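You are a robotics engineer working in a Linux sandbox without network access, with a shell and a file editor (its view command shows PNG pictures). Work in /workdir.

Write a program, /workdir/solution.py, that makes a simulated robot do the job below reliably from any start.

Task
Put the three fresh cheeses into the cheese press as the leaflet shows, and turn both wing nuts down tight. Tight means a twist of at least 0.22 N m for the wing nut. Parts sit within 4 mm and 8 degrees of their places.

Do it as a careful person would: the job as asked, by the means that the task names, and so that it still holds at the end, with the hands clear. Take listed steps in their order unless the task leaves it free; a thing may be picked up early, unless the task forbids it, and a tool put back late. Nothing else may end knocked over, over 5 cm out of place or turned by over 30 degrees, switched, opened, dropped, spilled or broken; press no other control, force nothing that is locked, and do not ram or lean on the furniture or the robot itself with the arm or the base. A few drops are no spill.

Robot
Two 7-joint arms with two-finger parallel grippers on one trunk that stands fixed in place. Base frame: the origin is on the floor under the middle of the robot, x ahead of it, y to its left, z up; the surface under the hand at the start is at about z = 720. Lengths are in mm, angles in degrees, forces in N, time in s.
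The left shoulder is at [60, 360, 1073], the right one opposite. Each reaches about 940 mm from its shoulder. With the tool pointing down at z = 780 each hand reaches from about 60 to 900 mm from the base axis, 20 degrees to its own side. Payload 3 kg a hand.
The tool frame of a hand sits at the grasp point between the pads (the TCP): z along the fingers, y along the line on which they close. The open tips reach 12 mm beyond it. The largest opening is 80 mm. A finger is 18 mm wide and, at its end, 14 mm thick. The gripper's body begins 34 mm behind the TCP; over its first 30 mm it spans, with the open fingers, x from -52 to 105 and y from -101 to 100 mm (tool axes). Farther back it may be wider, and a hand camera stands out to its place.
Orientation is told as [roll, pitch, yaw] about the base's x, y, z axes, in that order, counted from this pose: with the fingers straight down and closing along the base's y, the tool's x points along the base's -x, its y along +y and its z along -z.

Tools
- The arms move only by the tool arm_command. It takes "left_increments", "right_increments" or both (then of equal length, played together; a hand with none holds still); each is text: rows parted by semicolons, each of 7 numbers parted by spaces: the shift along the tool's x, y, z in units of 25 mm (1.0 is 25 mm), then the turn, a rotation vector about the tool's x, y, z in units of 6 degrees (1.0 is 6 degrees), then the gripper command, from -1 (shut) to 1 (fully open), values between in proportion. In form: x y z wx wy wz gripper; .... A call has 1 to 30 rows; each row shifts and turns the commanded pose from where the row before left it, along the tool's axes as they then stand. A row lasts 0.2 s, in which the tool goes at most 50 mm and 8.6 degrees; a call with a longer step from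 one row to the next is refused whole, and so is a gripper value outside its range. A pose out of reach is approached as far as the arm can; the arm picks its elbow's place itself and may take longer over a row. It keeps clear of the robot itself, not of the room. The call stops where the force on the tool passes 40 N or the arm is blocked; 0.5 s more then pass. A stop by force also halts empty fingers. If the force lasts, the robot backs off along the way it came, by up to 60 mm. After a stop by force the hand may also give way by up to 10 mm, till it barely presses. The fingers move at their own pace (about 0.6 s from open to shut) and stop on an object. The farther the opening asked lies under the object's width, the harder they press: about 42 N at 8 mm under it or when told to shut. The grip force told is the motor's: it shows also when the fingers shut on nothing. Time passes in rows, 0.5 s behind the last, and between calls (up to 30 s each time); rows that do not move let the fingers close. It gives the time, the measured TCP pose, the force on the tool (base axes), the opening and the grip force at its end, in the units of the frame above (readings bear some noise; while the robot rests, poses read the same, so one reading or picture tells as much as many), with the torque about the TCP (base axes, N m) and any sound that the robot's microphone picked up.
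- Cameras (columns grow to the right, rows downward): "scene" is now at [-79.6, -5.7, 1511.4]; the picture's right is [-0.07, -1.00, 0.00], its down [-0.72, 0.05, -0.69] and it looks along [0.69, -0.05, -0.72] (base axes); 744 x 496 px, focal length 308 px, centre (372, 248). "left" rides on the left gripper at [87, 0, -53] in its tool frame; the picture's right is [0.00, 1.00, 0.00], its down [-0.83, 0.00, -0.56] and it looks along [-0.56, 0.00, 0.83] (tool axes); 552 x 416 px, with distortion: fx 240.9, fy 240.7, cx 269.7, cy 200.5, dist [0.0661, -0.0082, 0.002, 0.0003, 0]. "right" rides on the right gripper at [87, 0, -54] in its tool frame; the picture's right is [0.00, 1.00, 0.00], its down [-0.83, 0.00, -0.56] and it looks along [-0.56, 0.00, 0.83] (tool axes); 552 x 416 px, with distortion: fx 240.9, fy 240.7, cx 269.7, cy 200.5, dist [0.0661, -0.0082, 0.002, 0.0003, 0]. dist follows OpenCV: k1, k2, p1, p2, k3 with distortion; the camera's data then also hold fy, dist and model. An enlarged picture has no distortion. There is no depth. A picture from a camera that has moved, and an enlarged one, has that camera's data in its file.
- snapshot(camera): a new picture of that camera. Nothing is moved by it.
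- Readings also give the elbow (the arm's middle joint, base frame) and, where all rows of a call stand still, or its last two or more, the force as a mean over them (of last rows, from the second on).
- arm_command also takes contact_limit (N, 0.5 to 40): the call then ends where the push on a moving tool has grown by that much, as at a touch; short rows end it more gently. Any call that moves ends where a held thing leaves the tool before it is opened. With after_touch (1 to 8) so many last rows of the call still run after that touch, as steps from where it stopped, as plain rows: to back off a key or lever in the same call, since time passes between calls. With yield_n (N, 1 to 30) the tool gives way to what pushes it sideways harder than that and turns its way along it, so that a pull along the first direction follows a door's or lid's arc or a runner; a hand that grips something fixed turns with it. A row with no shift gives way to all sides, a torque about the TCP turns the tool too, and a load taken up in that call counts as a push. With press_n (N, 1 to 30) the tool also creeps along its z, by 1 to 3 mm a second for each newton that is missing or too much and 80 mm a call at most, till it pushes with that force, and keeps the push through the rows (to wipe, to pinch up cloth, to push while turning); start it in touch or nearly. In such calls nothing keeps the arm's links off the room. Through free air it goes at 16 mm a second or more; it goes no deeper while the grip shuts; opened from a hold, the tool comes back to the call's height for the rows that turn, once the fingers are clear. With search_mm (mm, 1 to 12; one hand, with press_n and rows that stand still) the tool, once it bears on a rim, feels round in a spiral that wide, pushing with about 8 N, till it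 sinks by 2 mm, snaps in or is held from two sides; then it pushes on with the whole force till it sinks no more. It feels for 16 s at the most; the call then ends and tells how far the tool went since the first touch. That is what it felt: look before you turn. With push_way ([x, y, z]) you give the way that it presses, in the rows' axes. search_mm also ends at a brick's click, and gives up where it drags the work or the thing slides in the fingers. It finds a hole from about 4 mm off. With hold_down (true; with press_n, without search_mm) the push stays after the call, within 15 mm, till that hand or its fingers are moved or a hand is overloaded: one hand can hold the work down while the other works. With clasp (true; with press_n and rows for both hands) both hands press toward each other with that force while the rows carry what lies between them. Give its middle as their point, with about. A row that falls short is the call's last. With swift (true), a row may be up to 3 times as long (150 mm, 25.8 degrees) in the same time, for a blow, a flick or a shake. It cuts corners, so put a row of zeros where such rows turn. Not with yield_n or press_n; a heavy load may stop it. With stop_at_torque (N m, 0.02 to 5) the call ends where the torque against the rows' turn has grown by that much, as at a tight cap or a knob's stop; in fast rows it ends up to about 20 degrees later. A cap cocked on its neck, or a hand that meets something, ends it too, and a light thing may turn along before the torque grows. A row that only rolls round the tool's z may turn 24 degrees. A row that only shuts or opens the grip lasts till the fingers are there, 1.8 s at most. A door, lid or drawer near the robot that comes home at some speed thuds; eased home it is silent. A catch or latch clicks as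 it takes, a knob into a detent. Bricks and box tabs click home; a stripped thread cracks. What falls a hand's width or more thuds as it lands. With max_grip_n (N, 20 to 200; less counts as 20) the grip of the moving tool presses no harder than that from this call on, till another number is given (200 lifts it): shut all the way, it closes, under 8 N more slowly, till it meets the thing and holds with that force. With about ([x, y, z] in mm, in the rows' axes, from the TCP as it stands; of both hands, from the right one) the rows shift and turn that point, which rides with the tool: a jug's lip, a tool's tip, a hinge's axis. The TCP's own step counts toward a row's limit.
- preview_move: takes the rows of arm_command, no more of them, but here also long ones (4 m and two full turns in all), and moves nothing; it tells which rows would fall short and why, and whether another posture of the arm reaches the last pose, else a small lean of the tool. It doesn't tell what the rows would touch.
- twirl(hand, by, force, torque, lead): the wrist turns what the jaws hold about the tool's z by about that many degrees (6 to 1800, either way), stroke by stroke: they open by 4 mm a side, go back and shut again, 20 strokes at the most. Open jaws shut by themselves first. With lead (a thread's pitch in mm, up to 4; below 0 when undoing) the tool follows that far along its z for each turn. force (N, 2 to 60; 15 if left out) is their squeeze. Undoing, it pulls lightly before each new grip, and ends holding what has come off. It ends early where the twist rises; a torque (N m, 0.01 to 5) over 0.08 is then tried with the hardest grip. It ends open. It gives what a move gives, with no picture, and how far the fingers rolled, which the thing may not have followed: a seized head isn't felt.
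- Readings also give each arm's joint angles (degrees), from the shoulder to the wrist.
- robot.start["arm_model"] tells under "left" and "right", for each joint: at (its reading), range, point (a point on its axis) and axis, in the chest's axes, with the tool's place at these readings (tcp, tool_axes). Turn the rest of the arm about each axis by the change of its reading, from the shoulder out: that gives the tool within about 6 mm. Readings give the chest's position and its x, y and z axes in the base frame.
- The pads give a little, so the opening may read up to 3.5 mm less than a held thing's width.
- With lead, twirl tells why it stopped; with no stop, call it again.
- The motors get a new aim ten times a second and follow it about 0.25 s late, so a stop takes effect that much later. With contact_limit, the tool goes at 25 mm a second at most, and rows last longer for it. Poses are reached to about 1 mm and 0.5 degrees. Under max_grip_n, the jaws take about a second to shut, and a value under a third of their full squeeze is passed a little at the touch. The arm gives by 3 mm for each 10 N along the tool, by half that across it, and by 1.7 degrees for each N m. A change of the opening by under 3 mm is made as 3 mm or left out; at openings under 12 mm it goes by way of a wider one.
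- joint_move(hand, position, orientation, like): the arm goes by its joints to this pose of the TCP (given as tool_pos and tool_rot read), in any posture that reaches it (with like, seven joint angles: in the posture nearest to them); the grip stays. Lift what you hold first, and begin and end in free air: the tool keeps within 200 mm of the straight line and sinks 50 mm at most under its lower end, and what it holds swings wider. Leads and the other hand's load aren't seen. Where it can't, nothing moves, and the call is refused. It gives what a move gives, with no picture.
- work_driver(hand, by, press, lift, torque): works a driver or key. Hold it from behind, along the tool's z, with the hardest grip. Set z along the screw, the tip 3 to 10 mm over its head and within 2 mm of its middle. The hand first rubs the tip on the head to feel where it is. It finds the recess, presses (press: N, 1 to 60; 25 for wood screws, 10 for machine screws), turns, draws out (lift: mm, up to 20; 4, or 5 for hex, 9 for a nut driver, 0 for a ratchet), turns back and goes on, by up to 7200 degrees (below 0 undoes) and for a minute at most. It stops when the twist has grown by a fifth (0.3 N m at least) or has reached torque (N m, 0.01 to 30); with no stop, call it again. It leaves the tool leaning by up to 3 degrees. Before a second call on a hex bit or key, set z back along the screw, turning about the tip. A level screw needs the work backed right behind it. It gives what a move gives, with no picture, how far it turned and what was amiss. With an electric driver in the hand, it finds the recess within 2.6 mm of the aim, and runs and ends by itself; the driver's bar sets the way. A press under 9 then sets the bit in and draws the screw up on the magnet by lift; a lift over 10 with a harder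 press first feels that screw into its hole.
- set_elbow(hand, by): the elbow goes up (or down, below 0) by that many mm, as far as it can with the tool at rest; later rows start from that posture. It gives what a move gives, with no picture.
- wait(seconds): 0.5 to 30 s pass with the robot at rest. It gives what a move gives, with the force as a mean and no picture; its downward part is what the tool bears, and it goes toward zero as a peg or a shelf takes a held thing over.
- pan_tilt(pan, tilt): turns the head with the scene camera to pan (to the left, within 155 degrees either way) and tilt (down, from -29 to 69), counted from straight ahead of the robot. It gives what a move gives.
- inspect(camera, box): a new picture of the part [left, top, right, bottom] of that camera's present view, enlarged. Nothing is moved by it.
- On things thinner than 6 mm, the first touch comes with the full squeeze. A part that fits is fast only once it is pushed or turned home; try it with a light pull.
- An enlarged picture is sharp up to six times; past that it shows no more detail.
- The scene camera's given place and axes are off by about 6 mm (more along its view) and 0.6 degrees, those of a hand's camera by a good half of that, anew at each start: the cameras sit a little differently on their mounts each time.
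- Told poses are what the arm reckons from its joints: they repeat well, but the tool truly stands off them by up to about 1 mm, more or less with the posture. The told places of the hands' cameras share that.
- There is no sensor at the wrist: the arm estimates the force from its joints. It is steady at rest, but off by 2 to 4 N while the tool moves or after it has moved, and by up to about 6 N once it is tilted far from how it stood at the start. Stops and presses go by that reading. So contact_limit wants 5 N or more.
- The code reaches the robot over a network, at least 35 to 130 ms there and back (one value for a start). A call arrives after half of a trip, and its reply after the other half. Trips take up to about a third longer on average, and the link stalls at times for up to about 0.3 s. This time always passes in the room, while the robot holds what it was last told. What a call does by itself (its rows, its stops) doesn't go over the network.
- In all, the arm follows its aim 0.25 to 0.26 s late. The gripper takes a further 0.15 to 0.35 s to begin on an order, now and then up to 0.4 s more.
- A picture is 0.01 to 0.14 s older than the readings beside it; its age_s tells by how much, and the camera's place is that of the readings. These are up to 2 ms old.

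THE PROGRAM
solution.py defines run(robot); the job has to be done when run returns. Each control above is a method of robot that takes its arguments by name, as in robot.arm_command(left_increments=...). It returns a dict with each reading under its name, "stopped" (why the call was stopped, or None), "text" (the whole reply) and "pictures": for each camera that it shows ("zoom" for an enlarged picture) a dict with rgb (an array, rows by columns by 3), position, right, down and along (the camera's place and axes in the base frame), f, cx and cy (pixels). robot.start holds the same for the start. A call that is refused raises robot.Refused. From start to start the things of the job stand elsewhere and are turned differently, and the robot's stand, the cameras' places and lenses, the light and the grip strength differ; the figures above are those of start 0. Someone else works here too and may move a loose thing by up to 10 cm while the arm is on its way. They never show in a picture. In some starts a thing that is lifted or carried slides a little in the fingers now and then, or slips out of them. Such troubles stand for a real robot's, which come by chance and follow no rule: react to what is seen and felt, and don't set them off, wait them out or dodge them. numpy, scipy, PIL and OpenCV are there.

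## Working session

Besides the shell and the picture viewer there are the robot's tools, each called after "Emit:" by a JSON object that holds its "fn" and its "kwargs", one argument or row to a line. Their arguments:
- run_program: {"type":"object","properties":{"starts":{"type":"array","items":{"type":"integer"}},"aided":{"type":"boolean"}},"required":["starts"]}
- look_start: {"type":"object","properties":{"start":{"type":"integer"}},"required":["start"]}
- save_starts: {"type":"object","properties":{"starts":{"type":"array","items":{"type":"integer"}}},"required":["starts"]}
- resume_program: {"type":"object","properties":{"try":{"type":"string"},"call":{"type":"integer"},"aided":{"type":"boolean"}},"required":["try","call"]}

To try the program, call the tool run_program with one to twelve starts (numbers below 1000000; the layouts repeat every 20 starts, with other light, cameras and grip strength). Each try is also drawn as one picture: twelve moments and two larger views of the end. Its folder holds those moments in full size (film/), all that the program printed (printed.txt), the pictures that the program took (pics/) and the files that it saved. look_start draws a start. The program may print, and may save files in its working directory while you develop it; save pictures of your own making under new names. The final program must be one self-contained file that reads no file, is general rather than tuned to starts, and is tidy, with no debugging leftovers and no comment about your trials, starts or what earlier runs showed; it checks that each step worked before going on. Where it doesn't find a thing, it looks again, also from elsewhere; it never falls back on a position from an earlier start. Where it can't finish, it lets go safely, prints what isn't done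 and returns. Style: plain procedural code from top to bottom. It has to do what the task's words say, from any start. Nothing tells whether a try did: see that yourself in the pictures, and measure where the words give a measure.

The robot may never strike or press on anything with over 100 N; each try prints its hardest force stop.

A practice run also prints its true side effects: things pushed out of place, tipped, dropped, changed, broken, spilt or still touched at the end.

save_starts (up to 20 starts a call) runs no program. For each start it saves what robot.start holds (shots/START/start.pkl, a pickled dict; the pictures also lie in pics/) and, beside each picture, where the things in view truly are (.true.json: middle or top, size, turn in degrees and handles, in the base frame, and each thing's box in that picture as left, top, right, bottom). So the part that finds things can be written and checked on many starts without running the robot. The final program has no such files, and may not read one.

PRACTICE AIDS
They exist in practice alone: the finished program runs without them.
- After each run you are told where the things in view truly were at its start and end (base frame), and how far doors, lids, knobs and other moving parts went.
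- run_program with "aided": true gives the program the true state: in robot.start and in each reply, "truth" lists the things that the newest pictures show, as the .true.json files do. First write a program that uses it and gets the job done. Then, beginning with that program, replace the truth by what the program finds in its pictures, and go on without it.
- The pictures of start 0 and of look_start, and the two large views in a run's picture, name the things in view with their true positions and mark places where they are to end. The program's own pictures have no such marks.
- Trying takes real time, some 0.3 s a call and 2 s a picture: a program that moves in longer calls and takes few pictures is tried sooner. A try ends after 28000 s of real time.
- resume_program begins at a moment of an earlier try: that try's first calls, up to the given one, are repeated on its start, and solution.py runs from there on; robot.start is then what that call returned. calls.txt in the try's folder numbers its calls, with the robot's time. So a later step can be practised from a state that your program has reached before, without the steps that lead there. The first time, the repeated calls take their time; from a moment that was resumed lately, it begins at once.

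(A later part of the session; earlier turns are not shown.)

```bash
cd /workdir; cat src/dbg.py src/e_m.py src/e_t.py mk.sh res.sh; cat dev/tips.py dev/sum.py dev/lib.py dev/u7.py
```

```text
# ================= development aids
import pickle, time, os
np.set_printoptions(precision=2, suppress=True, linewidth=200)
LOG = []
_T0 = time.process_time()
np.set_printoptions(legacy='1.25')
def note(*a):
    with open('notes.txt', 'a') as f:
        f.write('%6.1f ' % getattr(world, 'reading', {}).get('t', 0) + ' '.join(str(x) for x in a) + '\n')
def fmt(T):
    return '%s ax %s yaw %.1f' % (T[:3, 3].round(1), T[:3, 2].round(3), heading(T[:3, 0]))
def show(h, tag=''):
    r = world.reading
    note(tag, h, r[h+'_tool_pos'], r[h+'_tool_rot'], 'F', r[h+'_wrist_force'], 'M', r[h+'_moment'], 'w', r[h+'_gripper_width'], r[h+'_finger_force'], 'q', np.round(r[h+'_joint angles']))
_command = command
NCALL = [0]
def command(name, **a):
    q0={h:world.reading.get(h+'_joint angles') for h in HANDS}; t0=world.reading.get('t',0)
    r = _command(name, **a)
    NCALL[0] += 1
    if r.get('stopped'): note('  STOP', name, r['stopped'][:110])
    if name=='joint_move': note('  joint_move',a['hand'],np.round(q0[a['hand']]),'->',np.round(r[a['hand']+'_joint angles']),r[a['hand']+'_tool_pos'],'%.1fs'%(r['t']-t0))
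    if name=='arm_command':
        for h in HANDS:
            q=r[h+'_joint angles']
            if h+'_increments' in a and (abs(q[0])>90 or abs(q[2])>70): note('  POSTURE',h,np.round(q),r[h+'_tool_pos'])
        if 'out of reach' in r['text']: note('  SHORT',[l for l in r['text'].split('\n') if 'out of reach' in l][0][:200])
    if 'truth' in r and r.get('pictures'): world.truth = r['truth']
    return r
_make_view = make_view
def make_view(picture, pose):
    v = _make_view(picture, pose); v.raw = {k: picture[k] for k in ('f', 'cx', 'cy')}; return v
_picture_of = picture_of
def picture_of(camera, point, radius):
    v = _picture_of(camera, point, radius)
    v.index = len(LOG)
    LOG.append(dict(v.raw, png=cv2.imencode('.png', v.rgb)[1], pose=v.pose, hands=v.hands, camera=camera, point=np.array(point), radius=radius,
                    truth=getattr(world, 'truth', None), t=world.reading['t'], things=[(t.kind, t.pose.copy(), t.placed, t.hand) for t in world.things], mount=world.mount[camera]))
    return v
def dump():
    pickle.dump(LOG, open('log.pkl', 'wb'))
    note('cpu', round(time.process_time() - _T0), 'calls', NCALL[0], 'pics', len(LOG))
def true_of(name):
    return [t for t in getattr(world, 'truth', []) if name in t['name']]
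NAME={'bed':'bed','beam':'beam','board':'draining','leaflet':'leaflet','mould':'mould','cheese':'fresh','follower':'follower','nut':'nut'}
def terr(kind,pose):
    c=middle(kind,pose); ts=true_of(NAME[kind])
    if not ts: return ''
    t=min(ts,key=lambda t:norm(c[:2]-t['centre'][:2])); return 'ERR %s tilt %.1f/%s'%((c-t['centre']).round(1),lean(pose),t.get('tilt'))
def traced(name, fn):
    f=globals()[name]
    def g(*a,**k):
        pre=fn[0](*a,**k) if isinstance(fn,tuple) else None
        r=f(*a,**k)
        note(name, fn[1](pre,r,*a,**k) if isinstance(fn,tuple) else fn(r,*a,**k))
        return r
    globals()[name]=g
LAST=[0.]
def _keep(name):
    f=globals()[name]
    def g(*a,**k):
        r=f(*a,**k); LAST[0]=r[1]; return r
    globals()[name]=g
_keep('best'); _keep('refine')
def dd(a,b):
    c=inv(a)@b; return '%s %s'%((b-a)[:3,3].round(1),turn_of(b@inv(a)).round(1))
traced('examine',(lambda t,v:t.pose.copy(),lambda p,r,t,v:'%s #%d %.2f d %s %s'%(t.kind,v[0].index,LAST[0],dd(p,t.pose),terr(t.kind,t.pose))))
traced('fit_load',(lambda h,v:load_of(h).pose.copy(),lambda p,r,h,v:'#%d %.2f d %s %s'%(v[0].index,r,dd(p,load_of(h).pose),terr(load_of(h).kind,load_of(h).pose))))
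traced('fit_base',(lambda t,v:t.pose.copy(),lambda p,r,t,v:'%s %.2f d %s %s'%(t.kind,LAST[0],dd(p,t.pose),terr(t.kind,t.pose))))
traced('choose',lambda r,t,p:'%s->%s none cpu %.0f'%(t and t[0].kind,p and (p[0].base.kind,round(lean(p[0].offset))),time.process_time()-_T0) if r is None else '->%s %s %s at %s lean %.0f hold %s %.0f w %s %s cpu %.0f'%((p[0].base.kind,round(lean(p[0].offset))),r[0],r[1].kind,r[1].pose[:3,3].round(),lean(r[1].pose),r[2][:3,3].round(),180-lean(r[2]),r[3],att(r[0],r[1].pose@r[2]),time.process_time()-_T0))
traced('grip',lambda r,h,t,w:'%.1f %.1f'%(opening(h),world.reading[h+'_finger_force']))
traced('line_up',lambda r,h,p,o:att(h,r))
traced('sits_right',lambda r,h,t:'%s %s'%(r,terr(t.kind,t.pose)))
def save(tag):
    pickle.dump(dict(ncall=NCALL[0],**{k:v for k,v in vars(world).items() if k not in('robot','reading')}),open(tag+'.pkl','wb')); note('SAVE',tag,'call',NCALL[0])
def restore(robot,path):
    d=pickle.load(open(path,'rb')); NCALL[0]=d.pop('ncall'); vars(world).update(d); world.robot=robot; world.reading=robot.start
    for l in world.lens.values():
        if 'size' not in l: l['size']=np.array(l['rgb'].shape[1::-1]); l['rgb']=None
    if 'left_tool_pos' not in robot.start: command('wait',seconds=.5)
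def att(h,p):
    s,y,r=attitude(h,p); return 'sw %.0f,%.0f roll %.0f'%(s[0],s[1],r)
traced('fit_rods',(lambda v,s:the('bed').pose.copy(),lambda p,r,v,s:'%.2f d %s'%(r,dd(p,the('bed').pose))))
traced('catch_thread',lambda r,h,p:'%s h %.1f'%(r,over_seat(load_of(h))))
def brief(h):
    r=world.reading; return '%s F %s w %s'%(r[h+'_tool_pos'],r[h+'_wrist_force'],r[h+'_gripper_width'])
traced('stroke',lambda r,h,n,m,s,**k:'%s %.0f %s h %.1f %s'%(h,r[0],r[1],over_seat(n),brief(h)))
traced('see_on_rod',(lambda h,n:n.pose.copy(),lambda p,r,h,n:'%.2f d %s h %.1f %s'%(LAST[0],dd(p,n.pose),over_seat(n),terr('nut',n.pose))))
traced('find_bed_again',(lambda:the('bed').pose.copy(),lambda p,r:'d %s %s beyond %.0f'%(dd(p,the('bed').pose),terr('bed',the('bed').pose),beyond_reach(the('bed').pose))))
traced('find_press',lambda r:'%s beam %s beyond %.0f'%(terr('bed',the('bed').pose),terr('beam',the('beam').pose),beyond_reach(the('bed').pose)))
traced('reach_for',lambda r,h,t,p:'%s F %s'%((tool(h)-p)[:3,3].round(1),world.reading[h+'_wrist_force']))
traced('survey',lambda r:'missing %s'%missing())
traced('find_again',lambda r,k,p:'%s missing %s'%(k,missing()))
traced('find_on_press',lambda r,k,p:'%s %s'%(k,[terr(k,t.pose) for t in things_of(k)[-1:]]))
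traced('find_beam',lambda r,p:'%.2f %s'%(LAST[0],terr('beam',the('beam').pose)))
_follow=follow
def follow(hand,path,**k):
    n=len(path); a=tool(hand)[:3,3]; r=_follow(hand,path,**k)
    if r and 'left the tool' in r: note('  SLIP',hand,load_of(hand) and load_of(hand).kind,'rows',n,'from',a.round(),'at',tool(hand)[:3,3].round(),'to',path[-1][:3,3].round(),'F',world.reading[hand+'_finger_force'],world.reading['text'][-150:].replace('\n',' ') if 'thud' in world.reading['text'] else '')
    e=world.reading[hand+'_elbow']
    if e[2]<950: note('  LOW ELBOW',hand,e,tool(hand)[:3,3].round())
    return r
_print=print
def print(*a): note('PRINT',*a); _print(*a)
def staged(name):
    f=globals()[name]
    def g(*a):
        tag='%s_%s_%d'%(name,'_'.join(str(x) for x in a),NCALL[0]); save(tag); note('real %.0f'%(time.time()-_W0))
        return f(*a)
    globals()[name]=g
_W0=time.time()
for _n in ('put_in','start_nut','tighten','recover','draw_bed_near','clear_beam_away'): staged(_n)
_run=run
def run(robot):
    try: _run(robot)
    finally: dump(); note('real %.0f'%(time.time()-_W0))
def run(robot):
    restore(robot,'/workdir/runs/044_start74/start_nut_128.0_553.pkl')
    L=pickle.load(open('/workdir/runs/044_start74/log.pkl','rb'))
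    for t,(k,p,pl,h) in zip(world.things,L[128]['things']): assert t.kind==k; t.pose=p
    h='right'; world.jaws[h]=55
    rng=np.random.default_rng(SEED); fresh=True
    for i in range(COUNT):
      try:
        if missing(): recover(1)
        nut=things_of('nut',False)[0]
        if not fresh: study(nut)
        fresh=False
        tilt,gap,(ex,ey)=TILTS[i%len(TILTS)],GAPS[i//len(TILTS)%len(GAPS)],rng.uniform(-2,2,2)
        def goal():
            a=nut.pose[:3,2]*(1,1,0); a=unit(a); y=np.cross(Z,a)
            R=np.eye(4); R[:3,:3]=np.array([a,y,-Z*1]).T; R[:3,1]=np.cross(R[:3,2],R[:3,0])
            R=turn((90-tilt)*y)@R
            if R[:3,2]@a>0.01: R=turn(-2*(90-tilt)*y)@R
            sk=apply(R,hand_skin(55)[0]); low=sk[:,2].min()
            along={67:6.5,78:4,90:0,55:7.5}[tilt]
            corner=min((apply(R,(s*along,0,12)) for s in (1,-1)),key=lambda p:p[2])
            c=apply(nut.pose,14*Z)
            return shift(np.r_[c[:2]-corner[:2],720+TOUCH-low]+ex*a+ey*y)@R
        if not(80<lean(nut.pose)<100 and np.isfinite(pose_cost(h,goal(),62,[nut],-1)) and nut.pose[2,3]<731 and nut.pose[0,3]>550):
            tp=(90,) if lean(nut.pose)>30 else (65,)
            hand=pick([nut],lying_places(nut,tp))
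            if not hand: break
            put(hand,lying_places(nut,tp)); continue
        set_jaws(h,55); park('left')
        travel(h,goal()@shift(-26*Z))
        examine(nut,[picture_of(h,middle('nut',nut.pose),44)])
        pose=goal(); settle(h,pose@shift(-12*Z)); move(h,shift(3*Z)@pose,2.5); stop=move(h,shift(-2.5*Z)@pose,0.8,contact_limit=6); g1=apply(tool(h),hand_skin(55)[0])[:,2].min()-720; F1=world.reading[h+'_wrist_force'][2]
        if gap: move(h,shift(gap*Z)@tool(h))
        g=apply(tool(h),hand_skin(55)[0])[:,2].min()-720; F=world.reading[h+'_wrist_force'][2]; e=inv(pose)@tool(h)
        set_jaws(h,0,35); command('wait',seconds=.8); w=opening(h)
        note('TIPS',tilt,gap,bool(stop),'g1 %.1f F1 %.1f'%(g1,F1),'g %.1f F %.1f ex %.1f ey %.1f w %.1f'%(g,F,ex,ey,w),world.reading[h+'_finger_force'])
        if w>36:
            nut.hand,nut.grasp=h,inv(tool(h))@nut.pose; b=nut.pose.copy(); T=tool(h)
            move(h,shift(15*Z)@T,8); check_load(h); g0=nut.grasp.copy(); look_at_load(h)
            note('HELD',turn_of(nut.grasp@inv(g0)).round(),apply(nut.grasp,[(21,0,14),(-21,0,14)]).round(1).tolist())
            move(h,shift(np.r_[np.clip((572,0)-T[:2,3],-8,8),0])@T,4); nut.hand=None
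        set_jaws(h,55); move(h,shift(40*Z)@tool(h),12)
        if w>36:
            examine(nut,[picture_of(h,middle('nut',nut.pose),44)]); fresh=True
      except Trouble as t: print(t)
    dump()
SEED=3; COUNT=48; TILTS=(67,78,55); GAPS=(0,0.6,0,-0.6); TOUCH=0.9
#!/bin/bash
# mk.sh [extra files]: builds solution.py from the parts plus the given extras
cd /workdir/src; python3 - p[0-9]*.py "$@" <<'X'
import sys,ast
s='\n\n\n'.join(open(f).read().strip('\n') for f in sys.argv[1:])+'\n'
ast.parse(s); open('/workdir/solution.py','w').write(s)
X
#!/bin/bash
# res.sh RUN STATE "first step" [count]: builds a resume build
cat > /workdir/src/e_r.py <<X
begin=lambda robot: restore(robot,'/workdir/runs/$1/$2.pkl')
_plan=plan
def plan():
    s=_plan(); i=[k for k,(n,_) in enumerate(s) if '$3' in n][0]; return s[i:i+${4:-99}]
X
/workdir/mk.sh dbg.py e_m.py e_r.py
import glob,re,sys
for f in sorted(sum((glob.glob('/workdir/runs/%s*/notes.txt'%a) for a in sys.argv[1:]),[])):
    L=open(f).read().split('\n')
    for i,l in enumerate(L):
        if 'choose ->' in l and ' nut ' in l and ' w 40' in l:
            err='';touch='';res='?'
            for m in L[i+1:i+14]:
                if 'choose' in m: res='rechosen'; break
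                if 'examine' in m and 'ERR' in m: err=re.search(r'ERR (\[.*\])',m).group(1)
                if 'STOP' in m: touch+='T' if 'as much' in m else 'L' if 'left the' in m else 'F'
                if ' grip ' in m: res=m.split('grip')[1]
                if 'fit_load' in m: res+=' '+re.sub(r' +',' ',m.split('#')[1][4:].split('ERR')[0]); break
                if 'PRINT' in m: res='FAIL '+m[-30:]; break
            if res!='rechosen': print(f.split('/')[-2][::1].replace('_start','/'),l.split()[0],re.sub(r' +',' ',re.search(r'(left|right).*hold (.*) cpu',l).expand(r'\1 \2')).replace('w 40 ',''),re.search(r'lean \d+',l).group(0),err,touch,res)
import sys,glob,re
for d in sorted(glob.glob('/workdir/runs/%s*'%sys.argv[1]),key=lambda d:int(d.split('start')[-1])):
    try: L=open(d+'/notes.txt').read().split('\n')
    except: continue
    print('==',d.split('/')[-1],L[-3][:60],L[-2][7:])
    low=0
    for l in L:
        if 'LOW ELBOW' in l or 'POSTURE' in l:
            low+=1
            if low<3: print(l[:150])
            continue
        bad=False
        m=re.search(r'ERR \[([^\]]*)\]',l)
        if m:
            e=[float(x) for x in m.group(1).split()]
            if 'bed' in l or 'find_press' in l: e[2]+=56
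            if max(abs(x) for x in e)>4: bad=True
        m=re.match(r'\s*[\d.]+ (examine \w+ #\d+|fit_load #\d+|fit_base \w+|fit_rods|see_on_rod) ([\d.]+)',l)
        if m and float(m.group(2))<0.5: bad=True
        if bad or 'SHORT' in l or 'find_on' in l or 'PRINT' in l or 'SLIP' in l or 'False ERR' in l or 'catch_thread False' in l or 'find_beam' in l or 'find_again' in l or ('STOP' in l and not re.search('as much as was asked|torque grew|left the tool',l)) or "missing ['" in l: print(l[:190])
import glob,pickle,sys
for _f in sorted(glob.glob('/workdir/src/p[0-9]*.py')): exec(compile(open(_f).read(),_f,'exec'))
np.set_printoptions(precision=2,suppress=True,linewidth=200)
world.things=[]; world.table=720.; world.middle=shift((770,0,720))
def rundir(r):
    return sorted(glob.glob(f'/workdir/runs/{r}*'))[0]
def load(r): return pickle.load(open(rundir(r)+'/log.pkl','rb'))
def rgb(p): return cv2.imdecode(p['png'],1)
def toview(p):
    v=make_view(dict(p,rgb=rgb(p)),p['pose']); v.hands=p['hands']; return v
def gain(im): return np.clip(im*(240/np.percentile(im,99.5)),0,255).astype(np.uint8)
def draw(im,v,kind,pose,col=(255,0,255),ignore=()):
    e=facing_edges(kind,pose,v)
    for q in project(v,apply(pose,e[:,:3])):
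        if np.abs(q).max()<2000: cv2.circle(im,tuple(int(z) for z in np.round(q*16)),18,col,-1,cv2.LINE_AA,4)
def mont(ims,cols,out='/workdir/a.png',size=(400,300),labels=None):
    o=[cv2.resize(im,size,interpolation=cv2.INTER_AREA) for im in ims]
    for im,l in zip(o,labels or []): cv2.putText(im,str(l),(4,16),0,.5,(255,255,0),1,cv2.LINE_AA)
    while len(o)%cols: o.append(np.zeros_like(o[0]))
    cv2.imwrite(out,np.vstack([np.hstack(o[i:i+cols]) for i in range(0,len(o),cols)])[:,:,::-1])
def fmt(T): return '%s ax %s yaw %.1f' % (T[:3, 3].round(1), T[:3, 2].round(3), heading(T[:3, 0]))
def state(r,tag):
    d=pickle.load(open(rundir(r)+'/'+tag+'.pkl','rb')); vars(world).update(d)
def fake(L,i):
    "readings as at picture i"
    r={'t':L[i]['t']}
    for h,(fr,w) in zip(HANDS,L[i]['hands']):
        T=inv(fr); r[h+'_tool_pos']=T[:3,3]; r[h+'_tool_rot']=Rotation.from_matrix((T@DOWN)[:3,:3]).as_euler('xyz',degrees=True); r[h+'_gripper_width']=w
    world.reading=r
def att(h,p):
    s,y,r=attitude(h,p); return 'sw %.0f,%.0f roll %.0f'%(s[0],s[1],r)
def first(r,pre):
    fs=sorted(glob.glob(rundir(r)+'/'+pre+'*.pkl'),key=lambda f:int(f[:-4].split('_')[-1])); return fs
def lstate(r,pre,i=0):
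    f=first(r,pre)[i]; d=pickle.load(open(f,'rb')); vars(world).update(d)
def offline():
    global in_reach,park
    in_reach=lambda h,g:True
    park=lambda h:None
world.mount={h:shift((87,0,-53)) for h in HANDS}
exec(open('/workdir/dev/lib.py').read())
from multiprocessing import Pool
import time
offline()
F=pickle.load(open('fixed.pkl','rb')); C=pickle.load(open('cands.pkl','rb'))
def flat(p,z): return shift((*p[:2,3],z))@turn(heading(p[:3,0])*Z)
def setup(r):
    world.things=[make_thing(k,flat(p,z)) for k,p,z in zip(('bed','beam','board','leaflet'),F[r],(730,742,720,720))]
    world.middle=the('board').pose; bed=the('bed').pose
    the('beam').pose=bed@shift(112*Z); the('beam').placed=True
    for k in SEAT:
        for y in RECESSES:
            t=make_thing(k,bed@shift((0,y,SEAT[k]))); t.placed=True; world.things.append(t)
    world.things+=[make_thing(c['kind'],c['q']) for c in C if c['r']==r and c['k']<PARTS[c['kind']] and c['kind']=='nut']
def rest(nut):
    pts=fixed_edges('nut')[:,:3]
    for i in range(3): nut.pose=shift(-gaps_around(apply(nut.pose,pts),things_of('nut')).min()*Z)@nut.pose
def desc(c):
    if not c: return '-'
    h,t,hold,w=c; p=t.pose@hold
    g=gaps_around(apply(p,hand_skin(round(w+OPEN_BY))[0]),[t]).min()
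    own=gap_to(t,apply(p,hand_skin(round(w+OPEN_BY))[0])).min()
    return '%s w%.0f sw%2.0f g%.1f o%.1f'%(h[0],w,180-lean(p),g,own)
def plan(nut):
    o=''; place=place_for('nut',-128); t0=time.process_time()
    for i in range(5):
        c=choose([nut],[place])
        if c: return o+' FINAL %s %.0fs'%(desc(c),time.process_time()-t0)
        c=next(filter(None,(choose([nut],pl) for pl in places_aside(nut))),None)
        if not c: return o+' STUCK %.0fs'%(time.process_time()-t0)
        w=next(filter(None,(ways_to_put(c[0],c[2],c[3],pl,[nut]) for pl in places_aside(nut))))[0]
        tip=lean(w[1].offset); o+=' | %s t%.0f >%.0f'%(desc(c),180-lean(c[2]),tip)
        s=seat(w[1]); spin=heading((inv(s)@release_pose(w[1],w[2],c[3])@inv(c[2]))[:3,0])
        nut.pose=(s if tip>45 else flat(s,s[2,3]))@turn((spin+18.5*(80<tip<100))*Z); nut.pose=shift(-drop_to_rest('nut',nut.pose)*Z)@nut.pose
    return o+' LOOP'
def job(r):
    setup(r); out=[]
    board=the('board')
    for nut in things_of('nut'):
        rest(nut); up=nut.pose[2,:3]
        if len(sys.argv)>1 and 70<lean(nut.pose)<110:
            c=middle('nut',nut.pose); nut.pose=shift(c)@turn((heading(nut.pose[:3,2])+90)*Z)@turn(90*X)@turn(np.sign(wrap(heading(up)-90,180))*18.5*Z)@shift(-11*Z); nut.pose=shift(-drop_to_rest('nut',nut.pose)*Z)@nut.pose; up=nut.pose[2,:3]
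        o='%s b%s tilt %3.0f roll %3.0f yawz %4.0f'%(r[-3:],apply(inv(board.pose),middle('nut',nut.pose)).round(),lean(nut.pose),wrap(heading(up)-90,180),heading(nut.pose[:3,2]))
        out.append(o+plan(nut)); 
        world.things=[t for t in world.things if t is not nut]
    return '\n'.join(out)
if __name__=='__main__':
    with Pool(2) as p:
        for o in p.imap(job,list(F)): print(o,flush=True)
```

```bash
cd /workdir; python3 dev/tips.py 04 05; cat runs/051_start120/notes.txt | grep -n "nut" | sed -n 1,80p | cut -c1-220
```

```text
043/61 105.3 right [ 0. 10. 15.] 115 sw -2,-23 roll 115 lean 92 [-0.4 -0.3  0. ]   40.5 36.1 .78 d [-0.1 -0.6 -0.4] [-2.8 -1.5 0.5] 
043/67 572.7 left [-0. 8. 9.] 90 sw 16,-28 roll -69 lean 123 [ 1.8  1.5 -0.3]   40.8 34.1 .82 d [0.2 0.1 0.8] [ 0.4 1.6 -0.3] 
044/73 783.9 right [-2. 5. 14.] 67 sw -0,-23 roll -81 lean 90 [-0.3 -1.  -0.1]   39.3 33.2 0.85 d [-0.2 0.2 0.2] [ 0.2 -0.1 0. ] 
044/73 1103.2 left [-2. 5. 14.] 67 sw -12,-20 roll 53 lean 90 [ 0.3  0.3 -0. ]   39.3 33.7 0.82 d [0.3 0.7 0. ] [0.3 0.3 0.7] 
044/74 639.7 right [ 2. 5. 14.] 67 sw 12,-20 roll -46 lean 90 [-0.3 -1.1 -0.2]   39.6 21.7 0.84 d [ 1.1 0.6 -0.2] [0.9 0.1 0.2] 
044/74 869.7 right [-2. 5. 14.] 67 sw 12,-20 roll -48 lean 90 [-1.1 -1.1 -0.2] T FAIL he fingers have missed the nut
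044/74 933.2 left [-2. 6. 16.] 45 sw 28,-36 roll -62 lean 91 [-0.8  0.9 -0. ]   39.4 21.5 0.78 d [-0.5 1.7 -0.2] [-0.6 0.5 -0.2] 
044/76 985.6 right [-0. 11. 15.] 55 sw -34,7 roll 42 lean 90 [-0.1 -0.7  0. ]   40.6 25.8 0.81 d [-0.4 -0.4 0.6] [-0.5 -1. 0.6] 
044/76 1236.5 right [ 2. 5. 14.] 67 sw 3,-23 roll -74 lean 90 [-0.1  0.3 -0. ] T  39.4 25.7 0.84 d [-0.3 -0.3 0.1] [-0.1 -0.2 -0.6] 
044/77 651.5 left [-2. 5. 14.] 67 sw 1,-22 roll 82 lean 89 [-3.2 -0.8  0. ]  FAIL he fingers have missed the nut
044/77 775.9 right [-2. 5. 14.] 67 sw 12,-19 roll -49 lean 89 [-2.1 -2.3  0.3] F FAIL he fingers have missed the nut
044/77 839.0 right [-2. 6. 16.] 45 sw -10,-44 roll 88 lean 90 [ 2.2  0.2 -0. ] T FAIL he fingers have missed the nut
044/77 916.3 right [-2. 5. 14.] 67 sw 6,-22 roll -29 lean 90 [-1.1 -0.4 -0.2]   39.5 25.6 0.81 d [ 1.4 -0.3 -0.8] [-0.3 0. -1.5] 
044/79 585.2 right [ 2. 7. 15.] 67 sw 7,-22 roll -41 lean 90 [-2.1  0.6 -0.1]  FAIL he fingers have missed the nut
044/80 1029.6 right [ 0. 11. 15.] 55 sw -23,-1 roll 58 lean 78 [ 0.2 -0.4  0.1]   40.7 27.8 0.77 d [ 0.1 -0.1 0.3] [-0.6 -2.8 -0.2] 
044/80 1254.9 right [-2. 5. 14.] 67 sw 0,-23 roll -79 lean 90 [-0.6  0.4 -0.1] T FAIL he fingers have missed the nut
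044/80 1305.6 right [-0. 2. 21.] 0 sw -0,-1 roll -71 lean 1 [-1.  -0.6  0. ]   40.7 27.8 0.85 d [ 0.6 -0.3 0.4] [-0.6 -0.1 -0.4] 
044/88 691.2 right [ 2. 5. 14.] 67 sw 3,-23 roll -73 lean 90 [1.5 0.2 0. ]   39.3 34.2 0.85 d [-0.6 -0.2 0.7] [ 0.6 -0.2 -0.5] 
044/88 915.8 right [ 2. 5. 14.] 67 sw 14,-18 roll -12 lean 90 [ 1.4  0.2 -0. ] TL FAIL he fingers have missed the nut
044/88 1022.2 left [-2. 5. 14.] 67 sw 0,-23 roll 82 lean 90 [-3.2 -0.6 -0.1]   39.1 34.4 0.85 d [ 1.4 -0.2 -0.5] [-0.2 -0.5 -0.8] 
044/91 644.3 left [-1. 5. 14.] 67 sw -11,-21 roll 53 lean 90 [-0.1 -0.1 -0.1] T FAIL he fingers have missed the nut
044/91 693.3 right [ 1. 5. 16.] 67 sw 25,2 roll 50 lean 89 [ 1.3 -0.6  1. ]   39.8 33.7 0.82 d [-0.2 1.7 -0.4] [-2.4 -4.3 0.7] 
044/91 922.6 right [-1. 5. 16.] 67 sw 24,-7 roll 14 lean 90 [-1.  -1.3  0.9]   40.2 34.1 0.84 d [ 1. 1.3 -0.3] [ 0.6 -0.4 1.1] 
047/74 1031.9 right [ 0. 10. 15.] 115 sw 6,-3 roll -4 lean 122 [-0.  -1.  -0.1]   40.6 22.7 .74 d [ 0.1 1.3 -1.3] [-0.4 2.5 3. ] 
049/79 850.4 right [-2. 5. 15.] 78 sw 7,9 roll 87 lean 90 [ 2.  -0.9 -0.1] T  39.1 31.1 .80 d [-1.2 1. -0.4] [ 0.8 -0.2 -0.9] 
051/120 719.6 right [-0. 8. 11.] 55 sw -24,-2 roll 59 lean 79 [ 0.3  0.3 -0.1]   40.7 24.8 0.84 d [ 0.3 -0.3 -0. ] [ 0.9 -0.8 -0.9] 
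051/120 823.4 left [-2. 6. 11.] 67 sw -0,-23 roll 80 lean 90 [-2.  -0.1 -0.1] TL FAIL s slipped out of the left hand
051/120 1043.2 right [0. 5. 6.] 115 sw -7,4 roll 20 lean 123 [-0.2  0.7 -0.1]   40.7 24.7 0.84 d [ 0.4 -0.1 0.1] [ 0.5 -0.2 -0.1] 
051/120 1097.4 left [0. 4. 4.] 115 sw -4,-6 roll 51 lean 122 [-1.   0.6 -0.3]   40.9 25.0 0.86 d [ 1.4 -1.3 -0.5] [4.3 1.7 0.7] 
051/120 1132.8 left [ 2. 6. 14.] 67 sw -11,-20 roll 48 lean 90 [-0.9  0.8 -0.1] TL FAIL s slipped out of the left hand
051/120 1244.5 left [-2. 6. 11.] 67 sw -0,-22 roll 81 lean 89 [-2.2 -0.8  0.1] L FAIL s slipped out of the left hand
051/120 1289.5 right [-0. 6. 8.] 115 sw 3,-6 roll -45 lean 122 [-0.3  0.5 -0.4]   40.9 25.1 0.84 d [ 1. 0.3 -0.5] [0.3 3.9 0.6] 
051/120 1329.7 right [ 2. 6. 11.] 67 sw -0,-22 roll -80 lean 89 [-2.   0.1  0. ]   39.1 24.8 0.53 d [ 6.6 -3.9 17.2] [-50.8 -79.3 -43.2] 
051/120 1416.3 right [ 2. 6. 11.] 67 sw 11,-20 roll -51 lean 90 [-1.2 -0.9 -0.1] L  39.3 24.4 0.55 d [10.1 5.1 9.6] [ 35.3 -71.4 0.3] 
051/121 625.5 right [ 1. 6. 20.] 78 sw 11,5 roll 119 lean 85 [0.2 1.5 0.8] T  40.6 30.6 0.83 d [-1.2 1.9 1.4] [-3.9 3.9 -2.2] 
051/121 916.0 right [-0. 5. 12.] 90 sw -2,-6 roll -65 lean 84 [-0.7  0.1  1.2]  FAIL nut: a nut is not where it was
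051/121 949.9 right [-0. 5. 14.] 90 sw -2,-7 roll -63 lean 83 [-0.7  0.   1.2]  FAIL nut: a nut is not where it was
051/121 987.2 right [ 0. 5. 16.] 90 sw -1,-7 roll -63 lean 83 [-2.2 -0.3  1.3]  FAIL nut: a nut is not where it was
051/121 1049.6 right [-0. 3. 14.] 90 sw -1,-6 roll -64 lean 84 [-0.8  0.2  1.2]  FAIL nut: a nut is not where it was
051/121 1082.6 right [-0. 6. 14.] 90 sw -2,-7 roll -63 lean 83 [-0.5 -0.3  1.2]   40.5 31.1 0.81 d [ 0. -0.6 -0.2] [ 2.2 6. -0.4] 
051/121 1140.8 left [ 2. 6. 11.] 67 sw -12,-18 roll 43 lean 88 [-0.7  0.6  0.2] F FAIL he fingers have missed the nut
051/121 1193.6 left [ 2. 6. 11.] 67 sw -12,-18 roll 41 lean 88 [ 0.8 -0.5  0.2] T  39.4 30.4 0.81 d [-0.4 0.4 0.4] [-0.1 -0.9 -1.1] 
051/122 668.4 right [-1. 3. 21.] 90 sw 0,0 roll -151 lean 90 [ 0.9  0.4 -0.1] TL FAIL he fingers have missed the nut
051/122 721.3 right [ 2. 6. 11.] 67 sw -12,-20 roll -68 lean 91 [ 0.1  0.5 -0.1] L FAIL  slipped out of the right hand
051/123 727.9 right [ 2. 6. 11.] 67 sw 13,-19 roll -47 lean 90 [ 0.1  0.1 -0.1] T  39.4 32.9 0.86 d [-0.1 -0.3 0.2] [-0.4 -0.4 0.2] 
051/123 958.0 right [-0. 10. 13.] 67 sw -5,-22 roll -58 lean 90 [0.9 0.  0. ]   40.6 33.2 0.83 d [-0.2 -0. 0.4] [-0.8 -0.6 -0.5] 
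051/124 652.1 right [ 3. 8. 10.] 67 sw 23,7 roll 62 lean 91 [ 0.1  0.6 -0.1] L  37.2 26.5 0.61 d [ 0.1 -4.1 19.6] [84.6 19.7 9.8] 
051/124 837.3 right [-0. 9. 14.] 55 sw -3,35 roll -25 lean 90 [-0.5 -0.2 -0. ]   40.8 27.9 0.78 d [-0.1 -0.1 -0.2] [-1.1 0.4 -0.3] 
051/125 599.2 right [ 2. 6. 11.] 67 sw 8,21 roll 118 lean 90 [ 1.4 -0.  -0.1] T  39.5 24.4 0.84 d [-0.6 0.8 0.4] [-0. -0.1 0.8] 
051/125 888.2 left [-2. 6. 11.] 67 sw -2,-24 roll 76 lean 91 [-1.4 -0.2 -0.2] T  39.5 23.7 0.83 d [ 1.1 -0.3 -0.1] [-1.2 0.5 -0.6] 
051/126 618.7 left [-2. 6. 11.] 67 sw -0,-23 roll 75 lean 90 [-0.2 -0.6 -0.1]   39.6 24.9 0.85 d [0.4 0. 0.4] [-0.9 -0.2 1.1] 
051/126 802.5 right [-1. 4. 21.] 90 sw 0,0 roll 23 lean 90 [ 0.  -1.3 -0.1] T  39.5 24.9 0.85 d [ 0.6 0.8 -0.4] [-0.5 -0.3 0.5] 
051/127 661.4 left [ 2. 6. 11.] 67 sw -0,-23 roll 75 lean 90 [-1.4  0.6 -0.2]   39.8 31.9 0.84 d [ 1.7 -0.5 -0.2] [ 2.2 0.1 -1.9] 
051/127 872.2 right [-0. 5. 6.] 115 sw 1,8 roll -57 lean 123 [-1.  -0.1 -0.4]   40.7 32.1 0.84 d [-1. -0.2 -0.3] [-4. -4.6 -0. ] 
051/127 930.1 left [-2. 6. 11.] 67 sw -12,-20 roll 47 lean 90 [-0.4  1.5 -0.1]   39.3 31.9 0.81 d [ 1.1 -1.2 -0.4] [-1.3 0. -3.6] 
051/128 653.4 right [ 2. 5. 14.] 67 sw -4,-21 roll -88 lean 88 [-0.5 -0.3  0.4] T  39.4 25.0 0.83 d [-1. 0. 0.5] [-0.5 -0.9 0.2] 
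051/128 703.8 right [ 0. 0. 18.] 0 sw 1,-0 roll -71 lean 1 [-0.3 -0.2  0.2]   40.7 24.8 0.85 d [-0.4 -0.6 0.6] [-0.8 0. -0.6] 
051/128 920.5 right [ 2. 6. 11.] 67 sw 15,-19 roll -12 lean 92 [ 1.1 -0.2 -0. ] T FAIL he fingers have missed the nut
051/128 966.5 right [ 0. 0. 18.] 0 sw -0,-0 roll 77 lean 0 [-1.1  1.8  0.1]   40.7 25.0 0.83 d [1. 0.3 1. ] [ 0.9 -0.6 0.8] 
051/128 1126.2 left [-0. 2. 17.] 0 sw -1,0 roll 61 lean 1 [0.8 0.8 0.2]   40.7 24.8 0.84 d [-0.6 0.9 0.9] [ 2.1 -0.5 -0. ] 
051/129 685.6 right [-2. 6. 11.] 67 sw -15,-18 roll -82 lean 90 [ 1.3 -0.8 -0. ]   39.5 32.3 0.80 d [-0.6 0.5 0.4] [-0.4 0.1 1.3] 
051/129 729.4 right [ 0. 10. 15.] 115 sw 3,-5 roll -49 lean 121 [ 1.   0.8 -0.3] T  40.5 32.5 0.79 d [ 0.5 -0.3 -0.1] [-0.5 -0.3 -0.6] 
051/129 770.0 right [ 2. 6. 11.] 67 sw 11,-20 roll -50 lean 90 [ 1.5  0.8 -0. ] T  39.3 32.1 0.86 d [-0.7 -0.4 0.4] [-0.2 -0.6 0.1] 
051/129 994.8 right [-1. 12. 14.] 55 sw -36,-4 roll 45 lean 91 [ 1.  -0.5 -0. ] T FAIL he fingers have missed the nut
051/129 1049.0 right [-1. 12. 14.] 55 sw -34,13 roll 17 lean 91 [ 0.9 -0.2 -0. ] T  40.1 32.5 0.79 d [0.6 0.3 0. ] [-1.2 -2.7 -0.2] 
051/129 1172.4 right [-0. 7. 25.] 0 sw -1,-0 roll -76 lean 1 [ 1.3 -0.1  0.1] T  40.5 33.3 0.84 d [-0. 0.1 0.7] [ 1.1 -0.2 0.5] 
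051/132 596.4 right [-0. 11. 11.] 67 sw -17,-13 roll -100 lean 89 [-0.8  0.2  0.2]   40.5 29.1 0.80 d [0.2 0.6 0.3] [-0.8 -0.1 1.8] 
051/132 875.9 left [-2. 6. 11.] 67 sw -1,-23 roll 77 lean 90 [-1.1 -0.2 -0.1] F FAIL he fingers have missed the nut
051/132 922.6 left [-2. 6. 11.] 67 sw 0,-23 roll 77 lean 90 [-0.8  0.  -0.1]   39.8 29.1 0.81 d [ 0.2 0. -0.1] [-2.4 0.5 1.1] 
051/139 579.1 right [ 2. 8. 12.] 67 sw 7,-22 roll -41 lean 90 [-0.2 -0.3 -0.1]   39.5 37.9 0.82 d [ 0.4 -0.1 0.1] [ 0.9 -0.2 0.1] 
051/139 771.6 right [-2. 6. 11.] 67 sw -9,-22 roll -83 lean 91 [-0.6 -0.4 -0.1] T  39.1 37.7 0.83 d [ 0.4 -0.2 -0. ] [-0.7 0.3 0.4] 
181: 712.0 SAVE start_nut_-128.0_491 call 491
184: 719.6 examine nut #115 0.64 d [-0.6  0.9 -3.6] [ 8.8 11.1  1.9] ERR [-1.5 -0.1 -0.1] tilt 79.4/80
185: 719.6 choose nut->('bed', 0) none cpu 89
186: 719.6 choose ->('board', 0) right nut at [ 673. -488.  729.] lean 79 hold [-0.  8. 11.] 55 w 40 sw -24,-2 roll 59 cpu 92
187: 729.7 examine nut #117 0.75 d [ 1.2 -0.  -0. ] [ 0.2  0.  -0.3] ERR [-0.2 -0.1 -0.1] tilt 79.1/80
188: 731.4 examine nut #118 0.72 d [0.4 0.4 0. ] [-0.2 -0.  -0.4] ERR [ 0.3  0.3 -0.1] tilt 79.3/80
193: 746.0   SLIP right nut rows 30 from [ 675. -478.  764.] at [ 630. -375.  773.] to [586. -85. 748.] F 20.1 
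194: 746.0 PRINT start the right nut: the nut has slipped out of the right hand
197: 757.2 find_again nut missing []
198: 757.2 SAVE start_nut_-128.0_520 call 520
201: 769.0 examine nut #121 0.68 d [ 0.7 -0.6  2. ] [-0.1  4.8  1.5] ERR [-0.9  0.3 -0. ] tilt 90.8/90
202: 769.0 choose nut->('bed', 0) none cpu 98
203: 769.0 choose nut->('board', 0) none cpu 102
204: 769.0 choose ->('board', 90) right nut at [ 614. -345.  729.] lean 91 hold [ 0. 15.  6.] 90 w 11 sw -0,-17 roll -45 cpu 104
205: 780.7 examine nut #123 0.73 d [-1.7 -0.  -0. ] [ 0.1 -0.  -1.4] ERR [-2.3  0.3 -0. ] tilt 90.7/90
206: 782.2 examine nut #124 0.71 d [0.2 0.1 0. ] [-0.1 -0.2 -0.3] ERR [-2.1  0.4 -0. ] tilt 90.8/90
212: 809.3 examine nut #127 0.76 d [-0.1 -3.4  1. ] [18.7  0.5 -0.5] ERR [-0.5 -0.   0. ] tilt 89.6/90
213: 809.3 choose nut->('bed', 0) none cpu 106
215: 823.4 choose ->('board', 0) left nut at [593.  -9. 729.] lean 90 hold [-2.  6. 11.] 67 w 40 sw -0,-23 roll 80 cpu 112
216: 830.1 examine nut #129 0.73 d [-0.9 -0.3 -0. ] [ 0.3 -0.2  0.7] ERR [-1.4 -0.5 -0. ] tilt 89.7/90
217: 831.5 examine nut #130 0.68 d [-0.6  0.2 -0.1] [-0.2  0.1 -0.9] ERR [-2.  -0.1 -0.1] tilt 89.6/90
222: 844.7   SLIP left nut rows 5 from [580.  -9. 735.] at [580.  -9. 751.] to [580.  -9. 760.] F 17.5 
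223: 844.7 PRINT start the right nut: the nut has slipped out of the left hand
226: 857.9 find_again nut missing []
227: 857.9 SAVE start_nut_-128.0_576 call 576
230: 870.0 examine nut #132 0.63 d [ 0.1 -1.  -2.2] [-0.4  3.2 -0.1] ERR [-1.  -0.1  0.1] tilt 0.8/0
231: 870.0 choose nut->('bed', 0) none cpu 116
232: 870.0 choose ->('board', 0) right nut at [609. -18. 720.] lean 1 hold [-16.   0.  24.] 0 w 3.6 sw -1,1 roll -23 cpu 125
233: 883.3 examine nut #134 0.75 d [0.2 0.3 0. ] [-0.2 -0.3 -0.2] ERR [-0.9  0.3  0.1] tilt 0.8/0
234: 884.9 examine nut #135 0.73 d [ 0.2 -0.1  0. ] [ 0.  -0.1 -0.2] ERR [-0.7  0.2  0.1] tilt 0.7/0
240: 912.3 examine nut #138 0.73 d [-0.  -0.7  0.2] [ 0.6 -1.  76. ] ERR [-0.6 -0.6  0.2] tilt 1.1/0
241: 912.3 choose ->('bed', 0) right nut at [585. -46. 720.] lean 1 hold [ 0.  0. 15.] 0 w 17 sw 1,-0 roll -22 cpu 129
242: 917.5 examine nut #140 0.76 d [ 0.   0.2 -0. ] [-0.1  0.2 -0.3] ERR [-0.5 -0.3  0.2] tilt 0.9/0
243: 918.9 examine nut #141 0.78 d [ 0.2  0.  -0. ] [-0.3 -0.  -0.1] ERR [-0.4 -0.2  0.1] tilt 0.6/0
263:1034.3 SAVE start_nut_128.0_680 call 680
266:1043.2 examine nut #146 0.73 d [ 0.4 -0.6  5.3] [0.1 1.5 0.6] ERR [-0.8  0.6 -0.1] tilt 122.7/122
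267:1043.2 choose nut->('bed', 0) none cpu 133
268:1043.2 choose nut->('board', 0) none cpu 135
269:1043.2 choose ->('board', 90) right nut at [ 648. -365.  746.] lean 123 hold [0. 5. 6.] 115 w 40 sw -7,4 roll 20 cpu 137
270:1053.5 examine nut #148 0.83 d [ 0.6 -0.  -0. ] [-0.1 -0.4 -0.8] ERR [-0.1  0.5 -0.1] tilt 122.7/122
271:1054.9 examine nut #149 0.85 d [-0.1  0.2 -0. ] [-0.  -0.3  0.2] ERR [-0.2  0.7 -0.1] tilt 122.6/122
277:1084.5 examine nut #152 0.68 d [-1.1  0.   1.3] [-2.1 -1.2  0.7] ERR [-0.5  0.6 -0.2] tilt 122.1/122
278:1084.5 choose nut->('bed', 0) none cpu 139
279:1084.5 choose nut->('board', 0) none cpu 142
281:1097.4 choose ->('board', 90) left nut at [590.  -9. 734.] lean 122 hold [0. 4. 4.] 115 w 40 sw -4,-6 roll 51 cpu 143
282:1104.1 examine nut #154 0.70 d [-0.4 -0.3  0. ] [-0.1 -0.2 -1.3] ERR [-0.8  0.4 -0.3] tilt 122.3/122
283:1105.5 examine nut #155 0.65 d [-0.2  0.2 -0. ] [-0.2 -0.2 -0.2] ERR [-1.   0.6 -0.3] tilt 122.6/122
289:1132.8 examine nut #158 0.77 d [2.4 2.  1. ] [-15.4   9.3  -0.5] ERR [0.5 0.2 0. ] tilt 89.6/90
290:1132.8 choose nut->('bed', 0) none cpu 144
291:1132.8 choose ->('board', 0) left nut at [594.  13. 729.] lean 90 hold [ 2.  6. 14.] 67 w 40 sw -11,-20 roll 48 cpu 150
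292:1143.5 examine nut #160 0.74 d [-1.8  0.7 -0. ] [-0.3  0.1  0.1] ERR [-1.4  0.9 -0. ] tilt 89.7/90
293:1145.0 examine nut #161 0.75 d [ 0.5 -0.1 -0. ] [-0.4  0.1  0.2] ERR [-0.9  0.8 -0.1] tilt 89.8/90
298:1157.1   SLIP left nut rows 5 from [580.  21. 736.] at [580.  20. 746.] to [580.  21. 761.] F 0.1 
299:1157.1 PRINT start the left nut: the nut has slipped out of the left hand
302:1169.5 find_again nut missing []
303:1169.5 SAVE start_nut_128.0_767 call 767
306:1179.0 examine nut #163 0.65 d [ 0.3 -0.9 -3.8] [-0.2  4.5 -1.3] ERR [ 0.8 -0.6  0.3] tilt 88.4/90
307:1179.0 choose nut->('bed', 0) none cpu 154
308:1179.0 choose nut->('board', 0) none cpu 158
312:1197.7 choose ->('board', 90) right nut at [611.  10. 729.] lean 88 hold [ 0. 15.  7.] 86 w 11 sw 11,-14 roll -34 cpu 160
313:1204.5 examine nut #165 0.74 d [-1.6 -0.1  0.1] [-0.3 -0.2  1. ] ERR [-0.9 -0.8  0.3] tilt 88.7/90
314:1205.9 examine nut #166 0.73 d [-0.3  0.   0. ] [-0.4  0.1  0.7] ERR [-1.2 -0.9  0.2] tilt 88.9/90
320:1231.8 examine nut #169 0.67 d [-0.9 -3.   1. ] [18.7  1.6  0. ] ERR [-0.3 -0.7  0.2] tilt 88.5/90
321:1231.8 choose nut->('bed', 0) none cpu 161
323:1244.5 choose ->('board', 0) left nut at [592.  -9. 729.] lean 89 hold [-2.  6. 11.] 67 w 40 sw -0,-22 roll 81 cpu 166
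324:1251.2 examine nut #171 0.69 d [-1.2 -0.3  0. ] [ 0.3 -0.4  0.5] ERR [-1.5 -1.1  0.2] tilt 88.9/90
325:1252.7 examine nut #172 0.70 d [-0.7  0.2 -0. ] [-0.3 -0.2 -0.7] ERR [-2.2 -0.8  0.1] tilt 89.1/90
329:1265.2   SLIP left nut rows 5 from [580.  -9. 735.] at [579.  -9. 749.] to [580.  -9. 760.] F 0.0 
330:1265.2 PRINT start the left nut: the nut has slipped out of the left hand
333:1278.0 find_again nut missing []
334:1278.0 SAVE start_nut_128.0_829 call 829
337:1289.5 examine nut #174 0.68 d [ 0.6 -0.1  2.1] [ 0.6 -0.9  1.4] ERR [-0.2  0.5 -0.4] tilt 121.8/122
338:1289.5 choose nut->('bed', 0) none cpu 171
339:1289.5 choose nut->('board', 0) none cpu 174
340:1289.5 choose ->('board', 90) right nut at [595. -23. 733.] lean 122 hold [-0.  6.  8.] 115 w 40 sw 3,-6 roll -45 cpu 175
341:1298.5 examine nut #176 0.67 d [-0.1 -0.4  0. ] [ 0.1 -0.1 -0.3] ERR [-0.4  0.1 -0.4] tilt 122.0/122
342:1300.0 examine nut #177 0.69 d [0.2 0.2 0. ] [-0.  -0.2 -1.7] ERR [-0.3  0.5 -0.4] tilt 122.1/122
348:1329.7 examine nut #180 0.67 d [0.2 2.5 0.9] [-19.7   0.9  -1.1] ERR [-0.2  0.1  0.1] tilt 89.2/90
349:1329.7 choose nut->('bed', 0) none cpu 176
350:1329.7 choose ->('board', 0) right nut at [593.  -3. 729.] lean 89 hold [ 2.  6. 11.] 67 w 40 sw -0,-22 roll -80 cpu 181
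```

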